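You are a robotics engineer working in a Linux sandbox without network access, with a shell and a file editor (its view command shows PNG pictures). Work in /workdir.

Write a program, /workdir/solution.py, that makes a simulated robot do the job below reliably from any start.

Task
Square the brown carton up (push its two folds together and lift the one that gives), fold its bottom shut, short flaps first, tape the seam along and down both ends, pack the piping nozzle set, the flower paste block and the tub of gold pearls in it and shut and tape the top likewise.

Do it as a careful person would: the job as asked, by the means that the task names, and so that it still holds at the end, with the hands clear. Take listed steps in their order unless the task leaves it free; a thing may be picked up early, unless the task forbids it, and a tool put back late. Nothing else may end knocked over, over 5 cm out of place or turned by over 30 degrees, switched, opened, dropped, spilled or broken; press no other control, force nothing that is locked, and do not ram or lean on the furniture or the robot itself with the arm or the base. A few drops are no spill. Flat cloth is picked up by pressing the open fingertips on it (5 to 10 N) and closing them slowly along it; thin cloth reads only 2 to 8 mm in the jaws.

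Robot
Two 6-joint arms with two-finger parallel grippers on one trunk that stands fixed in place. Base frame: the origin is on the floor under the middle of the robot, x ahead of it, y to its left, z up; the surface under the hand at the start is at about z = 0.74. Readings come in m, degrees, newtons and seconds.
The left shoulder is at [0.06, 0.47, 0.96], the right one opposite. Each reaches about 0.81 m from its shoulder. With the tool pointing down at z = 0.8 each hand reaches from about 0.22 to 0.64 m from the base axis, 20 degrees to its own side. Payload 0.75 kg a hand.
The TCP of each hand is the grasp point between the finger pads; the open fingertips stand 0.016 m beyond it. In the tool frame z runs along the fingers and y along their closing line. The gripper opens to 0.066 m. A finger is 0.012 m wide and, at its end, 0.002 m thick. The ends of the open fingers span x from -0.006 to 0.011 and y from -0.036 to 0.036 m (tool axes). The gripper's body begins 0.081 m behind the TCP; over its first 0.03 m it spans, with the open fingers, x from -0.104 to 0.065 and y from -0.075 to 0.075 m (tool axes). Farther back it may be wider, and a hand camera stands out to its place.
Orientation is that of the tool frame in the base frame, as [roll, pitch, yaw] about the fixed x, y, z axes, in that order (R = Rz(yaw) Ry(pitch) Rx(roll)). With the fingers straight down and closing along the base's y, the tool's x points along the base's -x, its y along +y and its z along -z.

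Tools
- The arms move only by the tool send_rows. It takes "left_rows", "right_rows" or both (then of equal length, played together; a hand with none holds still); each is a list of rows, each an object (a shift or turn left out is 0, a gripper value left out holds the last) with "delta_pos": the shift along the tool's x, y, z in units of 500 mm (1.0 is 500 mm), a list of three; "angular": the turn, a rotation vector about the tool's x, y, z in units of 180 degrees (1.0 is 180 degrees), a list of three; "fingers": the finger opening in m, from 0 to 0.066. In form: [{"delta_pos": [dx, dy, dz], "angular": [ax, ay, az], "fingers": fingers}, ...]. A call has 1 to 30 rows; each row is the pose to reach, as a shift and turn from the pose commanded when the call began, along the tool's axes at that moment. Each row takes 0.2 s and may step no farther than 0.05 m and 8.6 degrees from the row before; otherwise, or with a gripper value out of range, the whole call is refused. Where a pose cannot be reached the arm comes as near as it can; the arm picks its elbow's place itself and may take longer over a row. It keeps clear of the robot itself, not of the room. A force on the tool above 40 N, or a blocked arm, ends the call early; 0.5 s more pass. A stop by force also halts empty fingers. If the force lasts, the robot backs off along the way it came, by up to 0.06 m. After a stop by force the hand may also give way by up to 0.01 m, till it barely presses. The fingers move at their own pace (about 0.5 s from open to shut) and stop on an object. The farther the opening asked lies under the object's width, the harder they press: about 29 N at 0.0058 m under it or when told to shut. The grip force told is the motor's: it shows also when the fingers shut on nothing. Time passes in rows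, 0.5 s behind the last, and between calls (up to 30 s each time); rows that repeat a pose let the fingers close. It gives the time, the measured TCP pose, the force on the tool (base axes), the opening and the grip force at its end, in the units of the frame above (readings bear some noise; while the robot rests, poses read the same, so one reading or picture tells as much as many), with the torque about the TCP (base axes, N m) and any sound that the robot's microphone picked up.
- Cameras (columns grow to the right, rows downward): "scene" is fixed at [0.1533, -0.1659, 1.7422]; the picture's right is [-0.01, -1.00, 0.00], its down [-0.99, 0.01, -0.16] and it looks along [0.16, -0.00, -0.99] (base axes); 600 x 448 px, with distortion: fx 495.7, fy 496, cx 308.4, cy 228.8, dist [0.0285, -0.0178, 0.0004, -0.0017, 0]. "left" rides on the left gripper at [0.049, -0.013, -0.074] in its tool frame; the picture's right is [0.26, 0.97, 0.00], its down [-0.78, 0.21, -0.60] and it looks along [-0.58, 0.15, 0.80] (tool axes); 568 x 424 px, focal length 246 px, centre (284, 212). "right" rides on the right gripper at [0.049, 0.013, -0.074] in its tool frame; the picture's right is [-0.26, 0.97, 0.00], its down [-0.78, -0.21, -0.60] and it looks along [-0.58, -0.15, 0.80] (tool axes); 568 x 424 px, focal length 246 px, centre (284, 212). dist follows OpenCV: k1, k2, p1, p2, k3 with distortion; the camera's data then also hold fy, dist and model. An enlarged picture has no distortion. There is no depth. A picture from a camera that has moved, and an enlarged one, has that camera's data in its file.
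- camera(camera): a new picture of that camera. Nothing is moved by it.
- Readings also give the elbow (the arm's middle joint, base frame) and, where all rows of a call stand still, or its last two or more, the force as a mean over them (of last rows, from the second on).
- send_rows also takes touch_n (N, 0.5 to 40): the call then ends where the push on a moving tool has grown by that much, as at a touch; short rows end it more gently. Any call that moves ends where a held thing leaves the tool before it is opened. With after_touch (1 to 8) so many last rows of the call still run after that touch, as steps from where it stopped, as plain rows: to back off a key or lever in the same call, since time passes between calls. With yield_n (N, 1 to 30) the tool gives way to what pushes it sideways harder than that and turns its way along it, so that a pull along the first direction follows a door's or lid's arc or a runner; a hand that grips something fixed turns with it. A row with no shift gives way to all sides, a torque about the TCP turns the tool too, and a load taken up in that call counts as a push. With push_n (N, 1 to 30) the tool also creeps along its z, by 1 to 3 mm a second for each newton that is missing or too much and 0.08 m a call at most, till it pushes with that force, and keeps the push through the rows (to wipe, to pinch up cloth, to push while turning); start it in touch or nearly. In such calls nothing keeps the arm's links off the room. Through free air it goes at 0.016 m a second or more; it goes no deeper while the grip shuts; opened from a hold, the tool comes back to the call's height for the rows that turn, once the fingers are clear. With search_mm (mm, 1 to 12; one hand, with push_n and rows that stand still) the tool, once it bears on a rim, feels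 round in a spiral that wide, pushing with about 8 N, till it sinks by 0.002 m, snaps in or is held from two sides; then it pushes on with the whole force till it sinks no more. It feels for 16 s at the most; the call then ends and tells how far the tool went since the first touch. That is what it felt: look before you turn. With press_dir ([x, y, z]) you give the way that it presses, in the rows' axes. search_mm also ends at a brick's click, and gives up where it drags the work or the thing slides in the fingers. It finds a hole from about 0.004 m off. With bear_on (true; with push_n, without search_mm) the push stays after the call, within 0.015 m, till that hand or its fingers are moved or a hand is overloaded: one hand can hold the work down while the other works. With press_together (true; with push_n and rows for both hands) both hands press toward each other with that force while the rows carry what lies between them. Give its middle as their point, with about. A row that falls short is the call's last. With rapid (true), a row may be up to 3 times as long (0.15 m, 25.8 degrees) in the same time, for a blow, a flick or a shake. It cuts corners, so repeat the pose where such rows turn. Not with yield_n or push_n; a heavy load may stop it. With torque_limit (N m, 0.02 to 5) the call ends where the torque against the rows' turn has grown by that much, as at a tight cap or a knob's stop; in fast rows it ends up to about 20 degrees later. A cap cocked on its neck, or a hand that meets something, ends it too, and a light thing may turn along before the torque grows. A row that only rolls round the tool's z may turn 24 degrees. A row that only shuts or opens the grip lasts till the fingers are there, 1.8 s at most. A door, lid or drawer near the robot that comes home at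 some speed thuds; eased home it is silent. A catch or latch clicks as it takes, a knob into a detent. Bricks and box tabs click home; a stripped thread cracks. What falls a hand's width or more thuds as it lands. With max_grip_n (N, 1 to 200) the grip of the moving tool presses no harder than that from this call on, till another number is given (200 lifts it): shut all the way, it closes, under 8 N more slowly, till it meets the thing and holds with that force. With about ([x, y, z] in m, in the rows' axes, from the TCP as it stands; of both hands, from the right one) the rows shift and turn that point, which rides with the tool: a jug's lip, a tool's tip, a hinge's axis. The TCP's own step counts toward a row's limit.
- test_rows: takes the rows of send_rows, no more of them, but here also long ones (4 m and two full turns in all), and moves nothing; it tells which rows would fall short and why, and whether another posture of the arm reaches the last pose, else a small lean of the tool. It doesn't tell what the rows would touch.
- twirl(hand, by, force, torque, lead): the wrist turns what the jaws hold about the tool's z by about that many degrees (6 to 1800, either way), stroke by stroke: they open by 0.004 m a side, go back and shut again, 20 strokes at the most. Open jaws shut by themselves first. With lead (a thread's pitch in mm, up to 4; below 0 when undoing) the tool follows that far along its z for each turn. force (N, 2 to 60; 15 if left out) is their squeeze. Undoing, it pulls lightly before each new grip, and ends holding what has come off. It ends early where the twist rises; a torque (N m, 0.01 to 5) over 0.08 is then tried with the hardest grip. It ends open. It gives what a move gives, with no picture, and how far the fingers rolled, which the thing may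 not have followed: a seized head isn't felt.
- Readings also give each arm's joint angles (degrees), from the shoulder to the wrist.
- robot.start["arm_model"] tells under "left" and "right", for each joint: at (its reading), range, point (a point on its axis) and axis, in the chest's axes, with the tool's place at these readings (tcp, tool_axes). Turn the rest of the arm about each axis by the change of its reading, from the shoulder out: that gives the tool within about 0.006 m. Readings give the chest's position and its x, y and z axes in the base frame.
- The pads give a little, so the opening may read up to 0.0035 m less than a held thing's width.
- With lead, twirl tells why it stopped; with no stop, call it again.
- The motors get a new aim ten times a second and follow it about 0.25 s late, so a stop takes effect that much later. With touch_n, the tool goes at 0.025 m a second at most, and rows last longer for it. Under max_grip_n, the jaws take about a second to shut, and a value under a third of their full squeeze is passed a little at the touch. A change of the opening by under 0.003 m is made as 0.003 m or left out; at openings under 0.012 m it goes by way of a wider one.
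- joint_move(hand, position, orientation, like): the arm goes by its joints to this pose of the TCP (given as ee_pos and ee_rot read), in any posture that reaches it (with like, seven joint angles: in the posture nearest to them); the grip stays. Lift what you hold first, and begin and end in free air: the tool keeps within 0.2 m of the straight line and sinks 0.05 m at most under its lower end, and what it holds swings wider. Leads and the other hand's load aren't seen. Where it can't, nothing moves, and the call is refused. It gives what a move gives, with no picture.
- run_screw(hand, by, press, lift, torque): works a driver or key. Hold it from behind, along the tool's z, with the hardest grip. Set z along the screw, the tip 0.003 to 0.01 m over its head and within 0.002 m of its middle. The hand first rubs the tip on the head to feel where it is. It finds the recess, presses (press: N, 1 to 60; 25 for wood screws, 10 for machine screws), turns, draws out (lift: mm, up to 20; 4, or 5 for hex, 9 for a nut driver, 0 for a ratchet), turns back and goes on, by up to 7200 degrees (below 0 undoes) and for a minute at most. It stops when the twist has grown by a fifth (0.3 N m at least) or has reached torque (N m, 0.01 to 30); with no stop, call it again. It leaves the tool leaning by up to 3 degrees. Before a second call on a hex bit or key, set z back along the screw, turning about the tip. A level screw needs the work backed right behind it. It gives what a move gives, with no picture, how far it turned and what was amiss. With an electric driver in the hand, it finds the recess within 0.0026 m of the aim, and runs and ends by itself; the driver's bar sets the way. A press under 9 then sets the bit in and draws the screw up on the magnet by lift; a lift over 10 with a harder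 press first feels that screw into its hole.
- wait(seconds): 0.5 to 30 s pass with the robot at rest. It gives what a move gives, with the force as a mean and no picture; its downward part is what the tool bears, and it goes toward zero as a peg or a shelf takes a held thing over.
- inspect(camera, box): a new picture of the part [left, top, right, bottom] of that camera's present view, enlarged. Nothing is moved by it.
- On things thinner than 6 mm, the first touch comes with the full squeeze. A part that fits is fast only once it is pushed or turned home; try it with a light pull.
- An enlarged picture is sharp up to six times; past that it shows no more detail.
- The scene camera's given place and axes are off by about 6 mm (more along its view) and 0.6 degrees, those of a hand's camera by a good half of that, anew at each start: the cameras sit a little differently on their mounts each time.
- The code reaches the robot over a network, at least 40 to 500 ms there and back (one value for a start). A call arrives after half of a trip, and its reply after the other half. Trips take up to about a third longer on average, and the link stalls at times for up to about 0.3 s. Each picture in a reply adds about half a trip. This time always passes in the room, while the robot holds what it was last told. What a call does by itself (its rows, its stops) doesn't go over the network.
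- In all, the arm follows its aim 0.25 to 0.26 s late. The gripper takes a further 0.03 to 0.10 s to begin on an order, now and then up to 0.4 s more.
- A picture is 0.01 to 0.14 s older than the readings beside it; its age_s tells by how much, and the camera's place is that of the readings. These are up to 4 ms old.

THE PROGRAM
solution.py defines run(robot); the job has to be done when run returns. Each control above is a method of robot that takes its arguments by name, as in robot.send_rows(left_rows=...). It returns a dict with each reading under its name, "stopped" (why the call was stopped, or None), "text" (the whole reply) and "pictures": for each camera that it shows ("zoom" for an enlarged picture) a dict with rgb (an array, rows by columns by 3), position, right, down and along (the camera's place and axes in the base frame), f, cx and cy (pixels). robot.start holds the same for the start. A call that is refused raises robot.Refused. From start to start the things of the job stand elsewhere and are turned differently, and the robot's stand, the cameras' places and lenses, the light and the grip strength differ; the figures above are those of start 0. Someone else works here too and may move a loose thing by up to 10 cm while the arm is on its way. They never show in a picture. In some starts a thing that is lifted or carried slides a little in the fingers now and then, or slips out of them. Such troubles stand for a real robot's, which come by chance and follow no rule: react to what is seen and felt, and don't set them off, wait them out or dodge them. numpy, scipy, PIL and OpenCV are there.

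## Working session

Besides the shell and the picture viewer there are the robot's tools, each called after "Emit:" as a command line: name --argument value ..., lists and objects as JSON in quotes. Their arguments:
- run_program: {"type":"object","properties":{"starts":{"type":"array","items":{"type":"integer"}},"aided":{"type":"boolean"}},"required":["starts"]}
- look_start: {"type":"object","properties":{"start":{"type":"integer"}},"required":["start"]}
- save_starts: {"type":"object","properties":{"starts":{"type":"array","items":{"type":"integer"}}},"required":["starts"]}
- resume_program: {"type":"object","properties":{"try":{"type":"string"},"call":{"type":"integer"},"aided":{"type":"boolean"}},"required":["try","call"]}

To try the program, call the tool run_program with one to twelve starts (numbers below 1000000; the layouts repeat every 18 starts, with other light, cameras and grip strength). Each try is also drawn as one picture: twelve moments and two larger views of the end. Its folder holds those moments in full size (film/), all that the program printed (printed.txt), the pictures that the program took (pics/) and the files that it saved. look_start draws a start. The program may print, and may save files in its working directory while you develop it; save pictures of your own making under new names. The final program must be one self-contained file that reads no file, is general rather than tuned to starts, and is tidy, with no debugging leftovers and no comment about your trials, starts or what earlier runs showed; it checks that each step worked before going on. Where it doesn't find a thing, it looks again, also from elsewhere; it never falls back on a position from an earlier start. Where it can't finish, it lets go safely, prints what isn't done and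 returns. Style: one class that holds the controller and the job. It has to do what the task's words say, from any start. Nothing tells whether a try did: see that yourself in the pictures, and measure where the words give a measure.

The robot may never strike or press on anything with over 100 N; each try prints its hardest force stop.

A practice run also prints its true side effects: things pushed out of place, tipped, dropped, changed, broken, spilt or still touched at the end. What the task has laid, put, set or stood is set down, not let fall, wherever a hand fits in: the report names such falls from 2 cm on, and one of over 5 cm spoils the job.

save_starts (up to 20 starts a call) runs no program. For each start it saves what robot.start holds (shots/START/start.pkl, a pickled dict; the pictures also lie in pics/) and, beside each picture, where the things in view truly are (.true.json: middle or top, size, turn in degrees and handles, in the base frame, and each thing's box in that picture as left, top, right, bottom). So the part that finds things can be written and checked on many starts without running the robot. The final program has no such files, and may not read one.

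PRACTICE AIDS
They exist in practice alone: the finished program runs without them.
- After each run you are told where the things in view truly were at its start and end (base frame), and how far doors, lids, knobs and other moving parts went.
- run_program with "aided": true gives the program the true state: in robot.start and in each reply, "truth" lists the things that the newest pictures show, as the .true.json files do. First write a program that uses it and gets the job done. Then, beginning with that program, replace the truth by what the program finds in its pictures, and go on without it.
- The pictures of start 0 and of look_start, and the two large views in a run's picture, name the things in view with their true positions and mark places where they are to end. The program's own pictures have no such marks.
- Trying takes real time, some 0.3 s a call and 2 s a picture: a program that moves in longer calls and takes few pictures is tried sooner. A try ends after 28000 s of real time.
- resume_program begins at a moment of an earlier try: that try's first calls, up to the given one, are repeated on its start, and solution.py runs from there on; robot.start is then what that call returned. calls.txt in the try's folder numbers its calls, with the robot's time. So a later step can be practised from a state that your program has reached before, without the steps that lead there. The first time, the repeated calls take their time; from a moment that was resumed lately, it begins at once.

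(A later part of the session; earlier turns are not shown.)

```bash
cd /workdir && wc -l src/*.py && cat src/a_geom.py src/b_things.py src/c_ctrl.py
```

```text
  200 src/a_geom.py
  104 src/b_things.py
  228 src/b_vision.py
   45 src/b_w_calib.py
  187 src/b_x_match.py
  234 src/c_ctrl.py
   99 src/d_survey.py
   96 src/e_items.py
  133 src/f_square.py
  118 src/g_flaps.py
  207 src/h_tape.py
   68 src/i_turn.py
   53 src/j_job.py
 1772 total
"""Square up a flat carton, tape its bottom, pack three things into it and tape its top."""
from collections import namedtuple
from itertools import product

import cv2
import numpy as np
from scipy.optimize import least_squares
from scipy.spatial.transform import Rotation

X, Y, Z = np.eye(3)
ZERO = np.zeros(3)
HANDS = ("left", "right")
SIDE = {"left": 1, "right": -1}
TABLE = 0.74


# ---------------------------------------------------------------- geometry

def vec(*values):
    return np.array(values, float)


def unit(a):
    return np.asarray(a, float) / np.linalg.norm(a)


def level(a):
    """The horizontal part of a vector."""
    return a * vec(1, 1, 0)


def sind(degrees):
    return np.sin(np.radians(degrees))


def cosd(degrees):
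    return np.cos(np.radians(degrees))


def tand(degrees):
    return np.tan(np.radians(degrees))


def heading(degrees):
    return vec(cosd(degrees), sind(degrees), 0)


def bearing(a):
    return np.degrees(np.arctan2(a[1], a[0]))


def wrap(degrees, period=360):
    return (degrees + period / 2) % period - period / 2


def spin(axis, degrees):
    return Rotation.from_rotvec(np.radians(degrees) * unit(axis)).as_matrix()


def turn_between(a, b):
    """Rotation vector, in the axes of a, that turns orientation a into b."""
    return Rotation.from_matrix(a.T @ b).as_rotvec()


def axes(z, x):
    """The orientation with this z axis and its x axis as near to x as can be."""
    z = unit(z)
    x = unit(x - z * (x @ z))
    return np.column_stack([x, np.cross(z, x), z])


# ---------------------------------------------------------------- the arms

UPPER_ARM, ELBOW_OFFSET, FOREARM, HAND = 0.30594, np.radians(11.31), 0.3, 0.1997
STIFFNESS = vec(70, 265, 227, 40, 37, 8)                # N m / rad
FRICTION = vec(0.13, 1.27, 1.23, 0.07, 0.14, 0.03)      # N m
LOAD_FRICTION = vec(0.05, 0.24, 0.11, 0.1, 0, 0)        # and this share of a joint's load
SAG = vec(0, 0.47, 0.2, 0.3, 0.18, 0)                   # the share of the arm's weight that bends a joint
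TIP = vec(0.0025, 0, 0.016)                             # the fingertips, in tool axes
OPEN = 0.066

# A wanted state of a hand: TCP, orientation, opening, the force it exerts and where (tool axes).
Goal = namedtuple("Goal", "p R fingers force at", defaults=(None, ZERO, TIP))


def tip_goal(point, R, fingers=None, force=ZERO, at=TIP):
    """The goal that puts a point of the hand, the middle of the fingertips unless told, at this place."""
    return Goal(point - R @ at, R, fingers, force, at)


def leaning(towards, degrees, x):
    """Fingers down, the wrist leaning this way; the tool's x axis (the camera's side) as near to x as can be."""
    return axes(-Z * cosd(degrees) - unit(towards) * sind(degrees), x)


def shifted(goal, by):
    return goal._replace(p=goal.p + by)


def about_y(a):
    return np.array([[np.cos(a), 0, np.sin(a)], [0, 1, 0], [-np.sin(a), 0, np.cos(a)]])


def about_z(a):
    return np.array([[np.cos(a), -np.sin(a), 0], [np.sin(a), np.cos(a), 0], [0, 0, 1]])


def shoulder(hand):
    return vec(0.06, 0.47 * SIDE[hand], 0.96)


def forward(hand, q):
    """TCP, orientation, and a point on and the axis of each joint."""
    m, base = -SIDE[hand], shoulder(hand)
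    waist = about_z(m * q[0])
    elbow = base + waist @ about_y(q[1] + ELBOW_OFFSET)[:, 2] * UPPER_ARM
    fore = waist @ about_y(q[1] + q[2])
    wrist = elbow + fore[:, 2] * FOREARM
    rolled = fore @ about_z(m * q[3])
    bent = rolled @ about_y(q[4])
    R = bent @ about_z(m * q[5])
    points = np.array([base, base, elbow, wrist, wrist, wrist])
    joint_axes = np.array([m * Z, waist[:, 1], waist[:, 1], m * fore[:, 2], rolled[:, 1], m * bent[:, 2]])
    return wrist + R[:, 2] * HAND, R, points, joint_axes


def jacobian(hand, q):
    p, _, points, joint_axes = forward(hand, q)
    return np.vstack([np.cross(joint_axes, p - points).T, joint_axes.T])


def own_weight(hand, q):
    """The torque with which each joint holds the arm up."""
    _, R, points, joint_axes = forward(hand, q)
    masses = ((9, points[2], 2), (10, points[3], 3), (10, points[3] + 0.1 * R[:, 2], 6))
    return sum((np.cross(place - points, weight * Z) * joint_axes).sum(1) * (np.arange(6) < joints) for weight, place, joints in masses)


def stretch(hand, p, R):
    """Distance from shoulder to wrist at this pose."""
    return np.linalg.norm(p - R[:, 2] * HAND - shoulder(hand))


def inverse(hand, p, R, near=None):
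    """Joint angles for a pose: those nearest to `near`, else those with the wrist bent down."""
    m, w = -SIDE[hand], p - R[:, 2] * HAND - shoulder(hand)
    d = min(np.linalg.norm(w), UPPER_ARM + FOREARM - 0.002)
    waist, slope = m * np.arctan2(w[1], w[0]), np.arctan2(np.hypot(w[0], w[1]), w[2])
    upper = slope - np.arccos((UPPER_ARM ** 2 + d * d - FOREARM ** 2) / (2 * UPPER_ARM * d)) - ELBOW_OFFSET
    fore = slope + np.arccos((FOREARM ** 2 + d * d - UPPER_ARM ** 2) / (2 * FOREARM * d))
    M = (about_z(m * waist) @ about_y(fore)).T @ R
    both = [vec(waist, upper, fore - upper, m * np.arctan2(s * M[1, 2], s * M[0, 2]),
                s * np.arccos(np.clip(M[2, 2], -1, 1)), m * np.arctan2(s * M[2, 1], -s * M[2, 0])) for s in (1, -1)]
    if near is None:
        return both[0]
    for q in both:
        q[[3, 5]] += 2 * np.pi * np.round((near - q)[[3, 5]] / (2 * np.pi))
    return min(both, key=lambda q: np.abs(q - near).sum())



# Points on the gripper's rail, housing, camera and open fingers, in tool axes.
BODY = np.array([(x, y, -0.079) for x in (-0.025, 0.025) for y in np.linspace(-0.075, 0.075, 7)]
                + [(x, m * y, z) for m in (-1, 1) for x, y, z in (
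                    (-0.065, 0.022, -0.09), (-0.104, 0.022, -0.09), (-0.121, 0.022, -0.12), (0.065, 0.026, -0.062),
                    (-0.03, 0.06, -0.045), (0.02, 0.06, -0.045), (0, 0.047, -0.02), (0, 0.036, 0.016))])
BASE_EDGE = vec(0.174, 0.86)                            # x and z of the upper front edge of the robot's base


def base_gap(goal):
    """How far the gripper is from the robot's base."""
    return np.linalg.norm(np.maximum((goal.p + BODY @ goal.R.T)[:, ::2] - BASE_EDGE, 0), axis=1).min()


def workable(hand, goal, gap=0.015, reach=0.55):
    """Whether the arm gets to this pose in a good posture and clear of the base."""
    q = np.degrees(inverse(hand, goal.p, goal.R))
    return stretch(hand, goal.p, goal.R) < reach and base_gap(goal) > gap and 14 < q[4] < 120 and max(abs(q[[3, 5]])) < 163


def outward(hand, point):
    """The horizontal direction from the shoulder to a point."""
    return unit(level(point - shoulder(hand)))


def looking_at(hand, point, azimuth, tilt, roll, distance=0.27):
    """A pose from which the hand's camera sees the point; the angles are taken from the arm's own direction."""
    m = SIDE[hand]
    way = spin(Z, m * azimuth) @ outward(hand, point)
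    R = leaning(-way, tilt, -way) @ spin(Z, m * roll)
    p = point - R @ (distance * vec(-0.58, 0.15 * m, 0.8) + vec(0.049, -0.013 * m, -0.074))
    p[2] = max(p[2], point[2] + 0.175)
    while stretch(hand, p, R) > 0.53:
        p = p - 0.01 * outward(hand, p - R[:, 2] * HAND)
    while base_gap(Goal(p, R)) < 0.045:
        p = p + 0.005 * (X + Z)
    return Goal(p, R)


REST = {"left": Goal(vec(0.27, 0.50, 1.08), axes(-Z, -X)), "right": Goal(vec(0.22, -0.62, 1.12), axes(-Z, vec(-1, 0.8, 0)))}

# ---------------------------------------------------------------- the things

HALF_LENGTH, HALF_WIDTH, CARD = 0.105, 0.075, 0.0035    # the carton, inside
SHORT_HINGE, LONG_HINGE, FLAP = 0.047, 0.051, 0.075     # hinges above its middle, length of the flaps
SLOT = 0.002                                            # a flap is shorter than its wall at each side
ON_FLAPS, ON_BOTTOM = TABLE + 0.126, TABLE + 0.0545     # height of its middle


FRONT, LEFT, BACK, RIGHT = range(4)                     # walls and flaps, by where they stand

# How a hand pinches a flap: how far from its middle, and leaning how much along it towards its camera's side.
Pinch = namedtuple("Pinch", "hand flap along lean")
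HOLD_FRONT, HOLD_BACK = Pinch("right", FRONT, -0.045, -25), Pinch("left", BACK, 0.045, 25)
BEND_FRONT, BEND_BACK = Pinch("right", FRONT, -0.04, 8), Pinch("left", BACK, 0.045, 8)
BEND_LEFT = Pinch("right", LEFT, 0.0, -15)


class Carton(namedtuple("Carton", "centre u flaps shear", defaults=((0, 0, 0, 0), 90.0))):
    """A standing carton: u runs along its seam to the left, v across it to the back; its upper flaps' angles."""

    @property
    def v(self):
        return np.cross(self.u, Z)

    def at(self, along, across, up):
        return self.centre + along * self.u + across * self.v + up * Z

    def hinge(self, flap):
        """The middle of an upper flap's hinge, and the outward normal of its wall."""
        slant = sind(self.shear) * self.v - cosd(self.shear) * self.u
        side = 1 if flap in (LEFT, BACK) else -1
        if flap in (FRONT, BACK):
            return self.centre + side * HALF_WIDTH * slant + LONG_HINGE * Z, side * self.v
        return self.centre + side * HALF_LENGTH * self.u + SHORT_HINGE * Z, side * np.cross(Z, slant)

    def on_flap(self, flap, angle, radius, along=0.0, off=CARD / 2):
        """A point on an upper flap at this angle: so far from its hinge, along it and off its inner face."""
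        hinge, out = self.hinge(flap)
        sideways = self.u if flap in (FRONT, BACK) else np.cross(out, Z) * np.sign(out @ self.u)
        return hinge + along * sideways + radius * (Z * cosd(angle) - out * sind(angle)) + off * (out * cosd(angle) + Z * sind(angle))

    def folded(self, flap, angle):
        return self._replace(flaps=tuple(angle if k == flap else a for k, a in enumerate(self.flaps)))

    def moved(self, x):
        return self._replace(centre=vec(x[0], x[1], self.centre[2]), u=heading(x[2]))

    def blocks(self):
        lower = (0 if self.centre[2] > ON_BOTTOM + 0.03 else 90,) * 4
        return [b @ np.array([self.u, self.v, Z]) + self.centre for b in carton_blocks(self.shear, lower, self.flaps)]


def carton_blocks(shear=90.0, bottom=(0, 0, 0, 0), top=(0, 0, 0, 0)):
    """Walls and flaps (front, left, back, right; flaps in degrees from open) in the carton's own axes:
    x along the front wall to the left, y from it to the back wall, z from bottom to top."""
    slant = vec(-cosd(shear), sind(shear), 0)
    corner, blocks = -HALF_LENGTH * X - HALF_WIDTH * slant, []
    for i, (way, length, hinge) in enumerate([(X, 2 * HALF_LENGTH, LONG_HINGE), (slant, 2 * HALF_WIDTH, SHORT_HINGE),
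                                              (-X, 2 * HALF_LENGTH, LONG_HINGE), (-slant, 2 * HALF_WIDTH, SHORT_HINGE)]):
        out = np.cross(way, Z)
        blocks.append(block(corner - hinge * Z, length * way, 2 * hinge * Z, CARD * out))
        for end, angle in ((-Z, bottom[i]), (Z, top[i])):
            blocks.append(block(corner + hinge * end + SLOT * way, (length - 2 * SLOT) * way,
                                FLAP * (end * cosd(angle) - out * sind(angle)), CARD * (out * cosd(angle) + end * sind(angle))))
        corner = corner + length * way
    return blocks


def lying_shape(x):
    """The carton on its front wall; x: that wall's middle (x, y), the bearing of its length, the shear."""
    u = heading(x[2])
    R = np.column_stack([u, Z, np.cross(u, Z)])
    middle = vec(x[0], x[1], TABLE + CARD) + R @ vec(-cosd(x[3]), sind(x[3]), 0) * HALF_WIDTH
    return [b @ R.T + middle for b in carton_blocks(x[3])]


def flat_shape(x):
    return lying_shape(np.r_[x[:3], 2.0])



NOZZLES, PASTE, TUB, GUN, LEAFLET = "piping nozzle set", "flower paste block", "tub of gold pearls", "tape gun", "leaflet"
LEAFLET_LEAN = 30
ITEMS = {NOZZLES: (0.09, 0.052, 0.04, 1.0), PASTE: (0.085, 0.05, 0.034, 2.0), TUB: (0.048, 0.048, 0.064, 0.8)}  # size, weight

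# The tape gun, in its own axes from the middle of its roll: x towards the nose, z out of its upper side as it lies.
GUN_LOAD, GUN_LEVEL = (5.2, vec(0.032, -0.015, -0.1)), TABLE + 0.029    # its weight, and where the wrist feels that
ROLLER, GUN_GRIP, HANDLE_TOP = vec(0.1055, -0.0625, 0), vec(-0.0815, -0.0275, -0.003), vec(-0.1255, -0.0275, 0.016)
GUN_BODY = np.array([c + r * heading(a) + z * Z for c, r in ((ZERO, 0.054), (ROLLER, 0.012), (vec(-0.178, -0.0275, 0), 0.011))
                     for a in range(0, 360, 30) for z in (-0.028, 0.028)])


def gun_grasp(gun, slant):
    """The hand on the handle of the gun as it lies at (x, y, bearing): upright, to drag it, or with the
    camera towards its nose and the fingers slanting that way, which keeps it from sagging when lifted."""
    R = spin(Z, gun[2])
    return Goal(vec(*gun[:2], GUN_LEVEL) + R @ GUN_GRIP, R @ (axes(-Z, -X) if slant is None else axes(vec(sind(slant), 0, -cosd(slant)), X)))


def leaflet_gap(leaflet, points):
    """How far points stay from the leaflet, whose foot has its middle at (x, y, bearing)."""
    x, y, z = ((points - vec(*leaflet[:2], TABLE)) @ spin(Z, leaflet[2])).T
    return np.max([z * sind(LEAFLET_LEAN) - y * cosd(LEAFLET_LEAN), np.abs(x) - 0.21, z - 0.265], 0).min()

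class Setback(Exception):
    """A step did not come out as it should."""


class CartonJob:
    def __init__(self, robot):
        self.robot = robot
        self.now = robot.start
        self.errors = {"scene": np.zeros(6), "left": np.zeros(12), "right": np.zeros(12)}
        self.scene = view_of(robot.start["pictures"]["scene"]) if "scene" in robot.start.get("pictures", {}) else None
        self.sent = {h: self.read_pose(h) for h in HANDS}   # the pose last commanded
        self.want = {h: Goal(*self.pose(h)) for h in HANDS}  # the state last aimed at
        self.model = {h: self.joints(h) for h in HANDS}     # its joint angles
        self.drag = {h: np.zeros(6) for h in HANDS}         # which way each joint last moved
        self.trim = {h: np.zeros(6) for h in HANDS}
        self.load = {h: (0.0, ZERO) for h in HANDS}         # weight carried and its centre (tool axes)
        self.heard = ""
        self.way_down = None                                # stations by which what is carried can be set down again
        self.places = {}                                    # where the things lie: x, y, bearing
        self.home = None                                    # where the tape gun belongs
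        self.tube = None                                    # the carton while it lies: x, y, bearing, shear
        self.box = None                                     # the carton, once it stands
        self.slack = set()                                  # hands whose push a stop has undone

    # ------------------------------------------------------------ controller

    def call(self, name, **arguments):
        reply = getattr(self.robot, name)(**arguments)
        if "left_ee_pos" in reply:
            self.now = reply
            self.heard += str(reply.get("heard") or "")
        return reply

    def read_pose(self, hand):
        return vec(*self.now[hand + "_ee_pos"]), Rotation.from_euler("xyz", self.now[hand + "_ee_rot"], degrees=True).as_matrix()

    def read_joints(self, hand):
        return np.radians(np.delete(self.now[hand + "_joint angles"], 2))

    def joints(self, hand):
        return self.read_joints(hand) + self.errors[hand][:6]

    def pose(self, hand):
        return forward(hand, self.joints(hand))[:2]

    def tip(self, hand):
        """Where the point of the hand is that its goal refers to."""
        p, R = self.pose(hand)
        return p + R @ self.want[hand].at

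    def opening(self, hand):
        return self.now[hand + "_opening"]

    def command(self, hand, goal, q, drag):
        """The pose to ask for so that the soft arm comes to rest at the goal and exerts its force."""
        weight, centre = self.load[hand]
        wrench = np.r_[goal.force + weight * Z, np.cross(goal.R @ goal.at, goal.force) + np.cross(goal.R @ centre, weight * Z)]
        load, own = jacobian(hand, q).T @ wrench, own_weight(hand, q)
        torque = load + SAG * own + (FRICTION + LOAD_FRICTION * np.abs(load + own)) * drag
        return forward(hand, q + torque / STIFFNESS + self.trim[hand] - self.errors[hand][:6])[:2]

    def plan(self, paths, step, turn, by_joints):
        """Cuts the hands' paths into rows of equal number: (leg, {hand: (goal, joints)})."""
        here = {h: (self.want[h], self.model[h]) for h in paths}
        rows = []
        for leg in range(max(map(len, paths.values()))):
            ends = {h: path[min(leg, len(path) - 1)] for h, path in paths.items()}
            ways, count = {}, 1
            for h, end in ends.items():
                start, q = here[h]
                ways[h] = (start, q, turn_between(start.R, end.R), inverse(h, end.p, end.R))
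                count = max(count, np.linalg.norm(end.p - start.p) / step, np.degrees(np.linalg.norm(ways[h][2])) / turn,
                            np.linalg.norm(end.force - start.force) / 2.5,
                            np.degrees(np.abs(ways[h][3] - q).max()) / turn if by_joints else 0)
            count = int(np.ceil(count - 1e-6))
            for k in np.arange(1, count + 1) / count:
                for h, end in ends.items():
                    start, q0, rotation, q1 = ways[h]
                    if by_joints:
                        q = q0 + (q1 - q0) * k
                        p, R = forward(h, q)[:2]
                    else:
                        p, R = start.p + (end.p - start.p) * k, start.R @ Rotation.from_rotvec(rotation * k).as_matrix()
                        q = inverse(h, p, R, here[h][1])
                    here[h] = (end._replace(p=p, R=R, force=start.force + (end.force - start.force) * k), q)
                rows.append((leg, dict(here)))
        return rows

    def play(self, rows, options):
        """Sends planned rows. Returns the leg on which the robot stopped and why, or None."""
        hands, last, queue = list(rows[0][1]), dict(self.sent), []
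        for leg, row in rows:
            aims = {}
            for h, (goal, q) in row.items():
                self.drag[h] = np.clip(self.drag[h] + (q - self.model[h]) / 0.004, -1, 1)
                self.want[h], self.model[h] = goal, q
                aims[h] = self.command(h, goal, q, self.drag[h])
            turns = {h: turn_between(last[h][1], aims[h][1]) for h in hands}
            parts = int(max(max(np.linalg.norm(aims[h][0] - last[h][0]) / 0.0495,
                                np.degrees(np.linalg.norm(turns[h])) / 8.5) for h in hands)) + 1
            for k in np.arange(1, parts + 1) / parts:
                queue.append((leg, {h: (last[h][0] + (aims[h][0] - last[h][0]) * k,
                                        last[h][1] @ Rotation.from_rotvec(turns[h] * k).as_matrix(),
                                        row[h][0].fingers) for h in hands}))
            last.update(aims)
        self.slack -= set(hands)
        for first in range(0, len(queue), 30):
            batch, arguments = queue[first:first + 30], dict(options)
            for h in hands:
                p0, R0 = self.sent[h]
                arguments[h + "_rows"] = [
                    {"delta_pos": (R0.T @ (p - p0) / 0.5).tolist(), "angular": (turn_between(R0, R) / np.pi).tolist(),
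                     **({} if fingers is None else {"fingers": float(fingers)})} for p, R, fingers in (r[h] for _, r in batch)]
                self.sent[h] = batch[-1][1][h][:2]
            why = self.call("send_rows", **arguments)["stopped"]
            if why:
                leg = min(batch, key=lambda r: sum(np.linalg.norm(r[1][h][0] - self.read_pose(h)[0]) for h in hands))[0]
                self.take_stop(hands)
                return leg, why
        return None

    def take_stop(self, moving):
        """After a stop the robot holds both hands where they are."""
        for h in HANDS:
            self.sent[h] = self.read_pose(h)
            if h in moving:
                self.want[h], self.model[h] = Goal(*self.pose(h), at=self.want[h].at), self.joints(h)
            else:
                self.slack.add(h)

    def move(self, left=None, right=None, step=0.03, turn=7.5, rest=0, by_joints=False, firm=False, **options):
        """Leads one or both hands through goals; if firm, also on after a jolt. Returns why it was stopped, or None."""
        paths = {h: [g] if isinstance(g, Goal) else list(g) for h, g in zip(HANDS, (left, right)) if g is not None}
        if by_joints:
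            self.trim.update({h: np.zeros(6) for h in paths})
        for _ in range(4):
            paths.update({h: [self.want[h]._replace(fingers=None)] for h in self.slack if h not in paths})
            rows = self.plan(paths, step, turn, by_joints)
            stop = self.play(rows + rows[-1:] * rest, options)
            if stop is None:
                return None
            leg, why = stop
            if not ("left the tool" in why and not any(self.load[h][0] for h in paths) or firm and "limit" in why):
                break
            paths = {h: path[min(leg, len(path) - 1):] for h, path in paths.items()}
        return why

    def go(self, left=None, right=None, **how):
        """A move that must not be stopped."""
        why = self.move(left, right, **how)
        if why:
            raise Setback(why.split(";")[0])

    def go_through(self, stations, **how):
        """Leads the hands through stations, each a goal by hand."""
        self.go(**{h: [s[h] for s in stations] for h in stations[0]}, **how)

    def grip(self, hand, fingers, **options):
        self.move(**{hand: self.want[hand]._replace(fingers=fingers)}, rest=3, **options)
        return self.opening(hand)

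    def expect(self, holds, otherwise):
        if not holds:
            raise Setback(otherwise)

    def check_grip(self, hand, least, most, what):
        self.expect(least < self.opening(hand) < most, f"{what} is not in the jaws")

    def settle(self, *hands, within=0.002):
        """Takes out what is left of the error of hands that stand in free air."""
        off = [h for h in hands if np.linalg.norm(self.pose(h)[0] - self.want[h].p) > within]
        for h in off:
            self.trim[h] = np.clip(self.trim[h] + self.model[h] - self.joints(h), -0.012, 0.012)
            self.model[h] = self.joints(h)
        if off:
            self.move(**{h: self.want[h] for h in off}, rest=1)

    def wake(self):
        """Takes both hands out of the view, and ties the commanded poses to known ones."""
        for h, (p, R, *_) in REST.items():
            q = inverse(h, p, R)
            self.call("joint_move", hand=h, position=p.tolist(), like=np.insert(np.degrees(q), 2, 0).tolist(),
                      orientation=Rotation.from_matrix(R).as_euler("xyz", degrees=True).tolist())
            self.sent[h], self.want[h], self.model[h] = (p, R), REST[h], q

    def rest(self, *hands):
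        self.go(**{h: REST[h] for h in hands}, by_joints=True)

    def back_off(self, *hands):
        """Sets down what is still carried, opens the hands and takes them up and away."""
        stations, self.way_down = self.way_down, None
        if stations and any(self.load[h][0] == 0 or self.opening(h) > 0.015 for h in stations[0]):
            if any(self.pose(h)[0][2] > stations[1][h].p[2] + 0.02 for h in stations[0]):
                self.move(**{h: shifted(self.want[h], max(0.0, goal.p[2] - self.want[h].p[2]) * Z) for h, goal in stations[0].items()})
                self.move(**stations[0], by_joints=True)
            self.move(**stations[1], step=0.02)
            self.move(**stations[2], step=0.008)
        for h in hands:
            self.load[h] = (0.0, ZERO)
        self.move(**{h: Goal(*self.pose(h), OPEN) for h in hands}, rest=3)
        self.move(**{h: shifted(self.want[h], -0.04 * self.want[h].R[:, 2]) for h in hands}, step=0.02)
        self.move(**{h: shifted(self.want[h], max(0.0, 1.03 - self.want[h].p[2]) * Z) for h in hands}, step=0.025)
        self.move(**{h: REST[h] for h in hands}, by_joints=True)

    def attempt(self, step, *arguments, tries=3, hands=HANDS):
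        """Does a step, and begins it anew if it goes wrong."""
        for left_over in reversed(range(tries)):
            try:
                return step(*arguments)
            except Setback as setback:
                print(f"{step.__name__}: {setback}")
                if not left_over:
                    raise
                self.back_off(*hands)

    def snap(self, camera):
        """A new picture, with the camera where the robot believes it to be."""
        return view_of(self.call("camera", camera=camera)["pictures"][camera])

    def snap_close(self, point, radius):
        """An enlarged picture of the scene round a point."""
        height, width = self.scene.rgb.shape[:2]
        half = np.minimum(self.scene.f[0] * radius / np.linalg.norm(point - self.scene.p) * vec(4 / 3, 1), vec(width, height) / 2 - 1)
        middle = np.clip(project(self.scene, point), half, vec(width, height) - 1 - half)
        box = np.round(np.r_[middle - half, middle + half]).astype(int).tolist()
        return view_of(self.call("inspect", camera="scene", box=box)["pictures"]["zoom"])

    def look(self, camera="scene", point=None, radius=0.2):
        """A new picture, with the camera where it truly is."""
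        view = self.snap(camera) if point is None else self.snap_close(point, radius)
        if camera != "scene":
            return true_view(view, camera, self.read_joints(camera), self.errors[camera])
        return blanked(true_view(view, camera, None, self.errors[camera]), [s for h in HANDS for s in arm_solids(h, self.joints(h))])
```

```bash
cd /workdir && cat src/b_vision.py src/b_w_calib.py src/d_survey.py
```

```text
# ---------------------------------------------------------------- pictures

# A picture with its camera: place, axes (right, down, along as columns) and lens.
View = namedtuple("View", "rgb p R f centre dist")


def view_of(picture):
    return View(np.asarray(picture["rgb"]), vec(*picture["position"]),
                np.column_stack([picture[k] for k in ("right", "down", "along")]).astype(float),
                vec(picture["f"], picture.get("fy", picture["f"])), vec(picture["cx"], picture["cy"]),
                vec(*picture.get("dist", np.zeros(5))))


def project(view, points):
    """Pixels (column, row) of points in the base frame."""
    local = (np.asarray(points) - view.p) @ view.R
    depth = np.maximum(local[..., 2], 0.01)
    x, y = local[..., 0] / depth, local[..., 1] / depth
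    k1, k2, p1, p2, k3 = view.dist
    r = np.minimum(x * x + y * y, 2.5)
    gain = 1 + r * (k1 + r * (k2 + r * k3))
    bent = np.stack([x * gain + 2 * p1 * x * y + p2 * (r + 2 * x * x), y * gain + p1 * (r + 2 * y * y) + 2 * p2 * x * y], -1)
    return bent * view.f + view.centre - 0.5


def sample(image, pixels):
    """Image values at pixels (n, m, 2); nan outside the picture."""
    pixels = np.asarray(pixels, np.float32)
    return cv2.remap(image, pixels[..., 0], pixels[..., 1], cv2.INTER_LINEAR,
                     borderMode=cv2.BORDER_CONSTANT, borderValue=(np.nan,) * 4)


def silhouette(view, solids, grow=1):
    """Mask of convex solids, each given by its corners."""
    mask = np.zeros((view.rgb.shape[0] * grow, view.rgb.shape[1] * grow), np.uint8)
    for corners in solids:
        pixels = np.clip((project(view, corners) + 0.5) * grow - 0.5, -9000, 9000)
        cv2.fillConvexPoly(mask, cv2.convexHull(np.round(pixels * 8).astype(np.int32)), 1, shift=3)
    return mask


def blanked(view, solids):
    """The view with these solids painted black."""
    return view._replace(rgb=view.rgb * (1 - silhouette(view, solids))[..., None])


CUBE = np.array([[i, j, k] for i in (0, 1) for j in (0, 1) for k in (0, 1)], float)
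CUBE_EDGES = [(i, j) for i in range(8) for j in range(i) if np.abs(CUBE[i] - CUBE[j]).sum() == 1]


def block(corner, a, b, c):
    """The eight corners of a block with these three edges."""
    return corner + CUBE @ np.array([a, b, c])


def arm_solids(hand, q):
    """Hulls round the gripper, the wrist and the two links of an arm."""
    p, R, points, _ = forward(hand, q)
    ball = (CUBE - 0.5) * 0.085
    return [p + (BODY * vec(1.08, 1.08, 1)) @ R.T] + [np.vstack([a + ball, b + ball]) for a, b in (
        (p - 0.12 * R[:, 2], points[3]), (points[3], points[2]), (points[2], points[1]))]


def outline(view, blocks, spacing=0.008):
    """Points on the blocks' joint outline: each as weights of the corners, and the outward normal in the picture."""
    corners = np.vstack(blocks)
    weights, ends = [], []
    for n, solid in enumerate(blocks):
        for i, j in CUBE_EDGES:
            count = int(np.linalg.norm(solid[i] - solid[j]) / spacing)
            for t in (np.arange(count) + 0.5) / max(count, 1):
                row = np.zeros(len(corners))
                row[[8 * n + i, 8 * n + j]] = 1 - t, t
                weights.append(row)
                ends.append(unit(solid[j] - solid[i]))
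    weights = np.array(weights)
    points = weights @ corners
    pixels = project(view, points)
    along = project(view, points + 0.001 * np.array(ends)) - pixels
    normals = along[:, ::-1] * [1, -1] / (np.linalg.norm(along, axis=1, keepdims=True) + 1e-9)
    mask = silhouette(view, blocks, 3).astype(np.float32)
    reach = np.array([-4, -0.8, 0.8, 4])[None, :, None]
    inside = sample(mask, (pixels[:, None] + reach * normals[:, None] + 0.5) * 3 - 0.5)
    outward = inside[:, :2].mean(1) - inside[:, 2:].mean(1)
    keep = np.abs(np.nan_to_num(outward)) > 0.85
    return weights[keep], normals[keep] * np.sign(outward[keep])[:, None]


def tints(view):
    """Lightness, warmth (red against blue) and greenness of each pixel."""
    rgb = cv2.GaussianBlur(view.rgb.astype(np.float32), (0, 0), 0.7) + 3
    return rgb.mean(2), np.log(rgb[..., 0] / rgb[..., 2]), np.log(rgb[..., 1] ** 2 / (rgb[..., 0] * rgb[..., 2]))


def card_map(view, expected):
    """+1 where the picture shows brown card, -1 where it shows the grey table, 0 for anything else, nan if blanked."""
    light, warm, green = tints(view)
    light = light / np.percentile(light, 75)
    near = cv2.dilate(expected, np.ones((81, 81), np.uint8)) > 0
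    grey = np.percentile(warm[(light > 0.35) & near], 15) if ((light > 0.35) & near).any() else 0
    seed = (expected > 0) & (light > 0.1) & (warm > grey + 0.15)
    if seed.sum() < 50:
        return np.zeros_like(light)
    card = min(np.median(warm[seed]), grey + 0.5)
    score = np.clip((warm - (card + grey) / 2) / (0.35 * (card - grey)), -1, 1)
    gaudy = (light > 0.45) & ((warm > card + 1.3 * (card - grey)) | (np.abs(green - np.median(green[near])) > 0.3))
    score[gaudy | ((light < 0.3) & (score < 1))] = 0
    return np.where(view.rgb.any(2), score, np.nan).astype(np.float32)


def find_edges(score, pixels, normals, reach, window=4):
    """How far along each normal the card really ends; nan where no clear edge is seen."""
    steps = np.arange(-reach - window, reach + window + 0.25, 0.5)
    profile = np.nan_to_num(sample(score, pixels[:, None] + steps[None, :, None] * normals[:, None]))
    total = np.c_[np.zeros(len(profile)), np.cumsum(profile, 1)]
    n = 2 * window
    inner, outer = (total[:, n:-n] - total[:, :-2 * n]) / n, (total[:, 2 * n:] - total[:, n:-n]) / n
    places = steps[n - 1:-n] + 0.25
    best = np.argmax(inner - outer - 0.2 * np.abs(places) / reach, 1)
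    rows = np.arange(len(best))
    a, b = inner[rows, best], outer[rows, best]
    return np.where((a > 0.5) & (b < -0.4), places[best] + (a + b) * window / 2 * 0.5, np.nan)


def fit_outline(view, shape, guess, spread, reaches, slack=1.5):
    """Fits the parameters of shape(parameters), a list of blocks, to the edge of the card in the picture.
    Returns them, the matched edge points, and the share of the visible outline that was confirmed."""
    x = np.array(guess, float)
    score = card_map(view, silhouette(view, shape(x)))
    for reach in reaches:
        blocks = shape(x)
        weights, normals = outline(view, blocks)
        pixels = project(view, weights @ np.vstack(blocks))
        off = find_edges(score, pixels, normals, reach) if len(pixels) else np.zeros(0)
        found = np.isfinite(off)
        if found.sum() < 12:
            return x, None, 0.0
        match = weights[found], pixels[found] + off[found, None] * normals[found], normals[found]
        x = least_squares(lambda x: np.r_[edge_errors(view, shape(x), match), (x - guess) / spread], x,
                          loss="soft_l1", f_scale=max(0.4, reach / 8), x_scale=spread, max_nfev=12).x
    return x, match, np.sum(np.abs(edge_errors(view, shape(x), match)) < slack) / max(40, np.isfinite(sample(score, pixels[None])).sum())


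def edge_errors(view, blocks, match):
    weights, targets, normals = match
    return ((project(view, weights @ np.vstack(blocks)) - targets) * normals).sum(1)


GRID = 0.004
GROUND = np.stack(np.meshgrid(np.arange(0.06, 0.98, GRID), np.arange(-0.84, 0.66, GRID), [0.0], indexing="ij"), -1)[:, :, 0]


def from_above(view, image, height):
    """An image laid out on the level at this height: rows along x, columns along y; nan where unseen."""
    points = GROUND + height * Z
    ahead = (points - view.p) @ view.R[:, 2] > 0.03
    return np.where(ahead, sample(image, project(view, points)), np.nan)


def colours(view):
    """Lightness, warmth and greenness of each pixel, against those of the grey table."""
    light, warm, green = tints(view)
    light = light / np.percentile(light, 75)
    lit = light > 0.35
    plain = lit & (np.hypot(warm - np.percentile(warm[lit], 35), green - np.median(green[lit])) < 0.12)
    return light, np.where(light > 0.04, warm - np.median(warm[plain]), 0), np.where(light > 0.04, green - np.median(green[plain]), 0)


def best_rectangle(view, height, length, width, turns):
    """Where a brown rectangle of this size lies on that level: its middle and the direction of its length."""
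    score = np.nan_to_num(from_above(view, card_score(view), height))
    offsets = np.stack(np.meshgrid(*[np.arange(-62, 63) * GRID] * 2, [0.0], indexing="ij"), -1)[:, :, 0]
    results = []
    for turn in turns:
        beyond = np.maximum(np.abs(offsets @ heading(turn)) - length / 2, np.abs(offsets @ heading(turn + 90)) - width / 2)
        template = np.where(beyond < 0, 1, np.where(beyond < 0.02, -1, 0)).astype(np.float32)
        response = cv2.filter2D(score.astype(np.float32), -1, template, borderType=cv2.BORDER_CONSTANT)
        results.append((response.max(), turn, GROUND[np.unravel_index(response.argmax(), response.shape)]))
    _, turn, middle = max(results, key=lambda r: r[0])
    return middle, turn


def card_score(view):
    """+1 for brown card, -1 for other lit things, 0 for dark ones."""
    light, warm, green = colours(view)
    card = np.where(light > 0.4, (warm > 0.17) & (warm < 0.95) & (np.abs(green) < 0.2), warm > 0.25)
    return np.where(card | (light > 0.3), 2.0 * card - 1, 0).astype(np.float32)


def rough_place(view, shape, guess, turns, within=0.13):
    """Shifts and turns shape(x, y, bearing, ...) till its silhouette covers the card in the picture best."""
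    small = view._replace(rgb=view.rgb[::4, ::4], f=view.f / 4, centre=view.centre / 4)
    score = cv2.resize(card_score(view), small.rgb.shape[1::-1], interpolation=cv2.INTER_AREA)
    middle = np.vstack(shape(guess)).mean(0)
    gain = (project(small, middle + 0.01 * np.array([X, Y])) - project(small, middle)).T / 0.01
    reach = int(within * np.abs(gain).max())
    padded, results = np.pad(score, reach), []
    for turn in turns:
        x = np.r_[guess[:2], guess[2] + turn, guess[3:]]
        mask = silhouette(small, shape(x))
        response = cv2.matchTemplate(padded, 2.0 * mask.astype(np.float32) - cv2.dilate(mask, np.ones((9, 9), np.uint8)), cv2.TM_CCORR)
        row, column = np.unravel_index(response.argmax(), response.shape)
        x[:2] += np.linalg.solve(gain, vec(column, row) - reach)
        results.append((response.max(), x))
    return max(results, key=lambda r: r[0])[1]


def fit_carton(view, guess):
    """The standing carton that fits the picture best, and the share of its outline that was confirmed."""
    def carton(x):
        return Carton(vec(x[0], x[1], guess.centre[2]), heading(x[2]), tuple(x[4:]), x[3])

    def shape(x):
        return carton(x).blocks()

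    start = rough_place(view, shape, np.r_[guess.centre[:2], bearing(guess.u), guess.shear, guess.flaps], range(-24, 25, 6))
    x, _, share = fit_outline(view, shape, start, vec(0.02, 0.02, 5, 2, 1, 1, 1, 1), (20, 10, 5, 3), 2.5)
    return carton(x), share


def tape_contrast(view, points, across):
    """For each point on the seam's line, how much the colour there differs from that of the card beside it."""
    def warmth(offsets):
        return np.median(sample(tints(view)[1].astype(np.float32), project(view, points[:, None] + np.multiply.outer(offsets, across))), 1)

    sides = [warmth(side * np.linspace(0.04, 0.06, 7)) for side in (-1, 1)]
    return np.min([np.abs(warmth(np.linspace(-0.012, 0.012, 9)) - side) for side in sides], 0)

# ---------------------------------------------------------------- calibration

JOINT_SPREAD = np.radians([1.0, 0.6, 0.6, 2.5, 2.5, 3.5])
MOUNT_SPREAD = vec(0.0025, 0.0025, 0.0025, 0.004, 0.004, 0.004)
SCENE_SPREAD = vec(0.005, 0.005, 0.010, 0.007, 0.007, 0.007)

# Views for the calibration: which way the tool tilts, by how much, and its roll.
SURVEY = [(-30, 65, 150), (-90, 25, -30), (60, 45, 150), (30, 25, -30)]


def true_view(view, camera, q, errors):
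    """A view with its camera where it truly is; q: the joint readings of the arm that carries it."""
    if camera == "scene":
        return view._replace(p=view.p + errors[:3], R=Rotation.from_rotvec(errors[3:]).as_matrix() @ view.R)
    (p0, R0), (p, R) = forward(camera, q)[:2], forward(camera, q + errors[:6])[:2]
    return view._replace(p=p + R @ (R0.T @ (view.p - p0) + errors[6:9]),
                         R=R @ Rotation.from_rotvec(errors[9:]).as_matrix() @ R0.T @ view.R)


def solve_errors(shots, flat):
    """Finds the offsets of the joints and cameras from pictures (view, camera, joints) of the flat carton.
    Returns them, the carton's place, and for each picture the share of the outline that agrees."""
    spread = np.r_[0.02, 0.02, 3, SCENE_SPREAD, JOINT_SPREAD, MOUNT_SPREAD, JOINT_SPREAD, MOUNT_SPREAD]
    guess = np.r_[flat[:3], np.zeros(30)]
    parts = {"scene": slice(3, 9), "left": slice(9, 21), "right": slice(21, 33)}
    x = guess

    def errors_of(x, matches):
        blocks = flat_shape(x)
        return [edge_errors(true_view(*shot, x[parts[shot[1]]]), blocks, m[1]) if m[2] > 0.2 else np.zeros(0)
                for shot, m in zip(shots, matches)]

    for slack, reaches in ((1.0, (45, 25, 10, 4, 2)), (0.3, (15, 5, 2)), (0.05, (3, 2))):
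        matches, blocks = [], flat_shape(x)
        for shot in shots:
            view = true_view(*shot, x[parts[shot[1]]])
            matches.append(fit_outline(
                view, lambda d: [(b - view.p) @ Rotation.from_rotvec(d[3:]).as_matrix() + view.p + d[:3] for b in blocks],
                np.zeros(6), slack * vec(0.02, 0.02, 0.02, 0.1, 0.1, 0.1), reaches))
        x = least_squares(lambda x: np.r_[0.4 * np.concatenate(errors_of(x, matches)), 0.4 * (x - guess) / spread], x,
                          loss="cauchy" if slack < 1 else "soft_l1", f_scale=0.5, x_scale=spread, max_nfev=25).x
    shares = [m[2] * np.mean(np.abs(e) < 1.5) if len(e) else 0.0 for m, e in zip(matches, errors_of(x, matches))]
    return {camera: x[part] for camera, part in parts.items()}, x[:3], shares


    # ------------------------------------------------------------ survey

    def find_flat(self, corrected=True):
        """The flat carton as (x, y, bearing) of its front wall, and the picture that shows it best."""
        middle, turn = best_rectangle(self.look() if corrected else self.snap("scene"), TABLE + 0.01, 0.36, 0.25, range(15, 150, 3))
        middle = middle + TABLE * Z
        view = self.look("scene", middle, 0.23) if corrected else self.snap_close(middle, 0.23)
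        flat, _, share = fit_outline(view, flat_shape, np.r_[(middle + 0.075 * heading(turn))[:2], turn], vec(0.02, 0.02, 5), (25, 8, 3))
        if share < 0.3:
            raise Setback("the flat carton is not seen")
        return flat, view

    def calibrate(self):
        """Learns the offsets of joints and cameras by looking at the flat carton from several sides."""
        flat, view = self.find_flat(corrected=False)
        middle, shots = vec(*flat[:2], TABLE + 0.005) - 0.075 * heading(flat[2]), [(view, "scene", None)]
        for h in HANDS:
            for angles in SURVEY:
                self.go(**{h: looking_at(h, middle, *angles)}, by_joints=True, rest=1)
                shots.append((self.snap(h), h, self.read_joints(h)))
            self.rest(h)
        again = fit_outline(self.snap_close(middle, 0.23), flat_shape, flat, vec(0.02, 0.02, 5), (8, 3))
        if again[2] < 0.3 or (np.abs(again[0] - flat) > (0.002, 0.002, 0.7)).any():
            raise Setback("the carton was moved during the survey")
        errors, flat, shares = solve_errors(shots, flat)
        self.shares = shares
        if min(np.sum(np.array(shares[k:k + 4]) > 0.2) for k in (1, 5)) < 3:
            raise Setback("the survey's pictures do not agree")
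        for h in HANDS:
            self.model[h] = self.model[h] + errors[h][:6] - self.errors[h][:6]
            self.want[h] = Goal(*forward(h, self.model[h])[:2])
        self.errors = errors
        return flat

    def find_tube(self, guess):
        """The carton on its front wall, flat or opened: x, y and bearing of that wall, and the shear."""
        view = self.look("scene", vec(*guess[:2], TABLE + 0.05) - 0.04 * heading(guess[2]), 0.26)
        fits = [fit_outline(view, lying_shape, rough_place(view, lying_shape, np.r_[guess[:3], shear], range(-24, 25, 6)),
                            vec(0.02, 0.02, 5, 20), (20, 8, 3), 2.5) for shear in (10, 45, 87)]
        tube, _, self.share = max(fits, key=lambda fit: fit[2])
        if self.share < 0.45 or tube[3] < 15:
            return np.r_[self.find_flat()[0], 2]
        return tube

    def find_carton(self, guess):
        """The standing carton, near where it is expected and with its flaps about as they are believed to be."""
        box, self.share = fit_carton(self.look("scene", guess.centre, 0.22), guess)
        if self.share < 0.4:
            raise Setback("the carton is not seen")
        return box

    def confirm(self, shape, place):
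        """With the hands near it, makes sure that the carton has not been moved from this place (x, y, bearing)."""
        view, spread = self.look("scene", np.vstack(shape(place)).mean(0), 0.23), vec(0.02, 0.02, 5)
        here = fit_outline(view, shape, place, spread / 8, (4,), 2.5)[2]
        other, _, there = fit_outline(view, shape, rough_place(view, shape, place, range(-24, 25, 6)), spread, (20, 8, 3), 2.5)
        self.note_confirm(other - place, here, there)
        self.expect(there < here + 0.15 or (np.abs(other - place) < (0.012, 0.012, 6)).all(), "the carton has been moved")

    def confirm_carton(self):
        self.confirm(lambda x: self.box.moved(x).blocks(), np.r_[self.box.centre[:2], bearing(self.box.u)])

    def seek(self, name):
        """Finds a thing anywhere: in the scene's picture, else with a hand's camera from several places."""
        hand, low, high, turns, sights = WHERE[name]
        place, likeness = find_pattern(self.look(), name, low, high, turns)
        if name != LEAFLET:
            view = self.look("scene", vec(*place[:2], TABLE + 0.04), 0.2 if name == GUN else 0.09)
            place, likeness = find_pattern(view, name, place[:2] - 0.03, place[:2] + 0.03, turns)
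        for sight in sights:
            if likeness > SURE[name]:
                break
            self.go(**{hand: looking_at(hand, *sight)}, by_joints=True, rest=1)
            place, likeness = find_pattern(self.look(hand), name, low, high, turns)
        self.note_found("seek", name, place, likeness)
        self.expect(likeness > SURE[name], f"the {name} is not seen")
        self.places[name] = place

    def hover(self, hand, name, above):
        """Takes the hand over a thing, where above(place) is its goal, till its camera shows the thing there."""
        for _ in range(4):
            before = self.places[name]
            self.go(**{hand: above(before)}, by_joints=True, rest=1)
            self.settle(hand)
            place, likeness = find_pattern(self.look(hand), name, before[:2] - 0.11, before[:2] + 0.11, WHERE[name][3])
            self.note_found("hover", name, place, likeness)
            if likeness < SURE[name]:
                self.go(**{hand: shifted(self.want[hand], 0.08 * Z)})
                self.rest(hand)
                self.seek(name)
                place = self.places[name]
            self.places[name] = place
            if likeness > SURE[name] and np.linalg.norm((place - before)[:2]) < 0.02 and (name == TUB or abs(wrap(place[2] - before[2], 180)) < 15):
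                return place
            if likeness < SURE[name] and np.linalg.norm((place - before)[:2]) < 0.008:
                self.go(**{hand: above(place)}, by_joints=True, rest=1)
                return place
        raise Setback(f"the {name} does not stay in its place")
```

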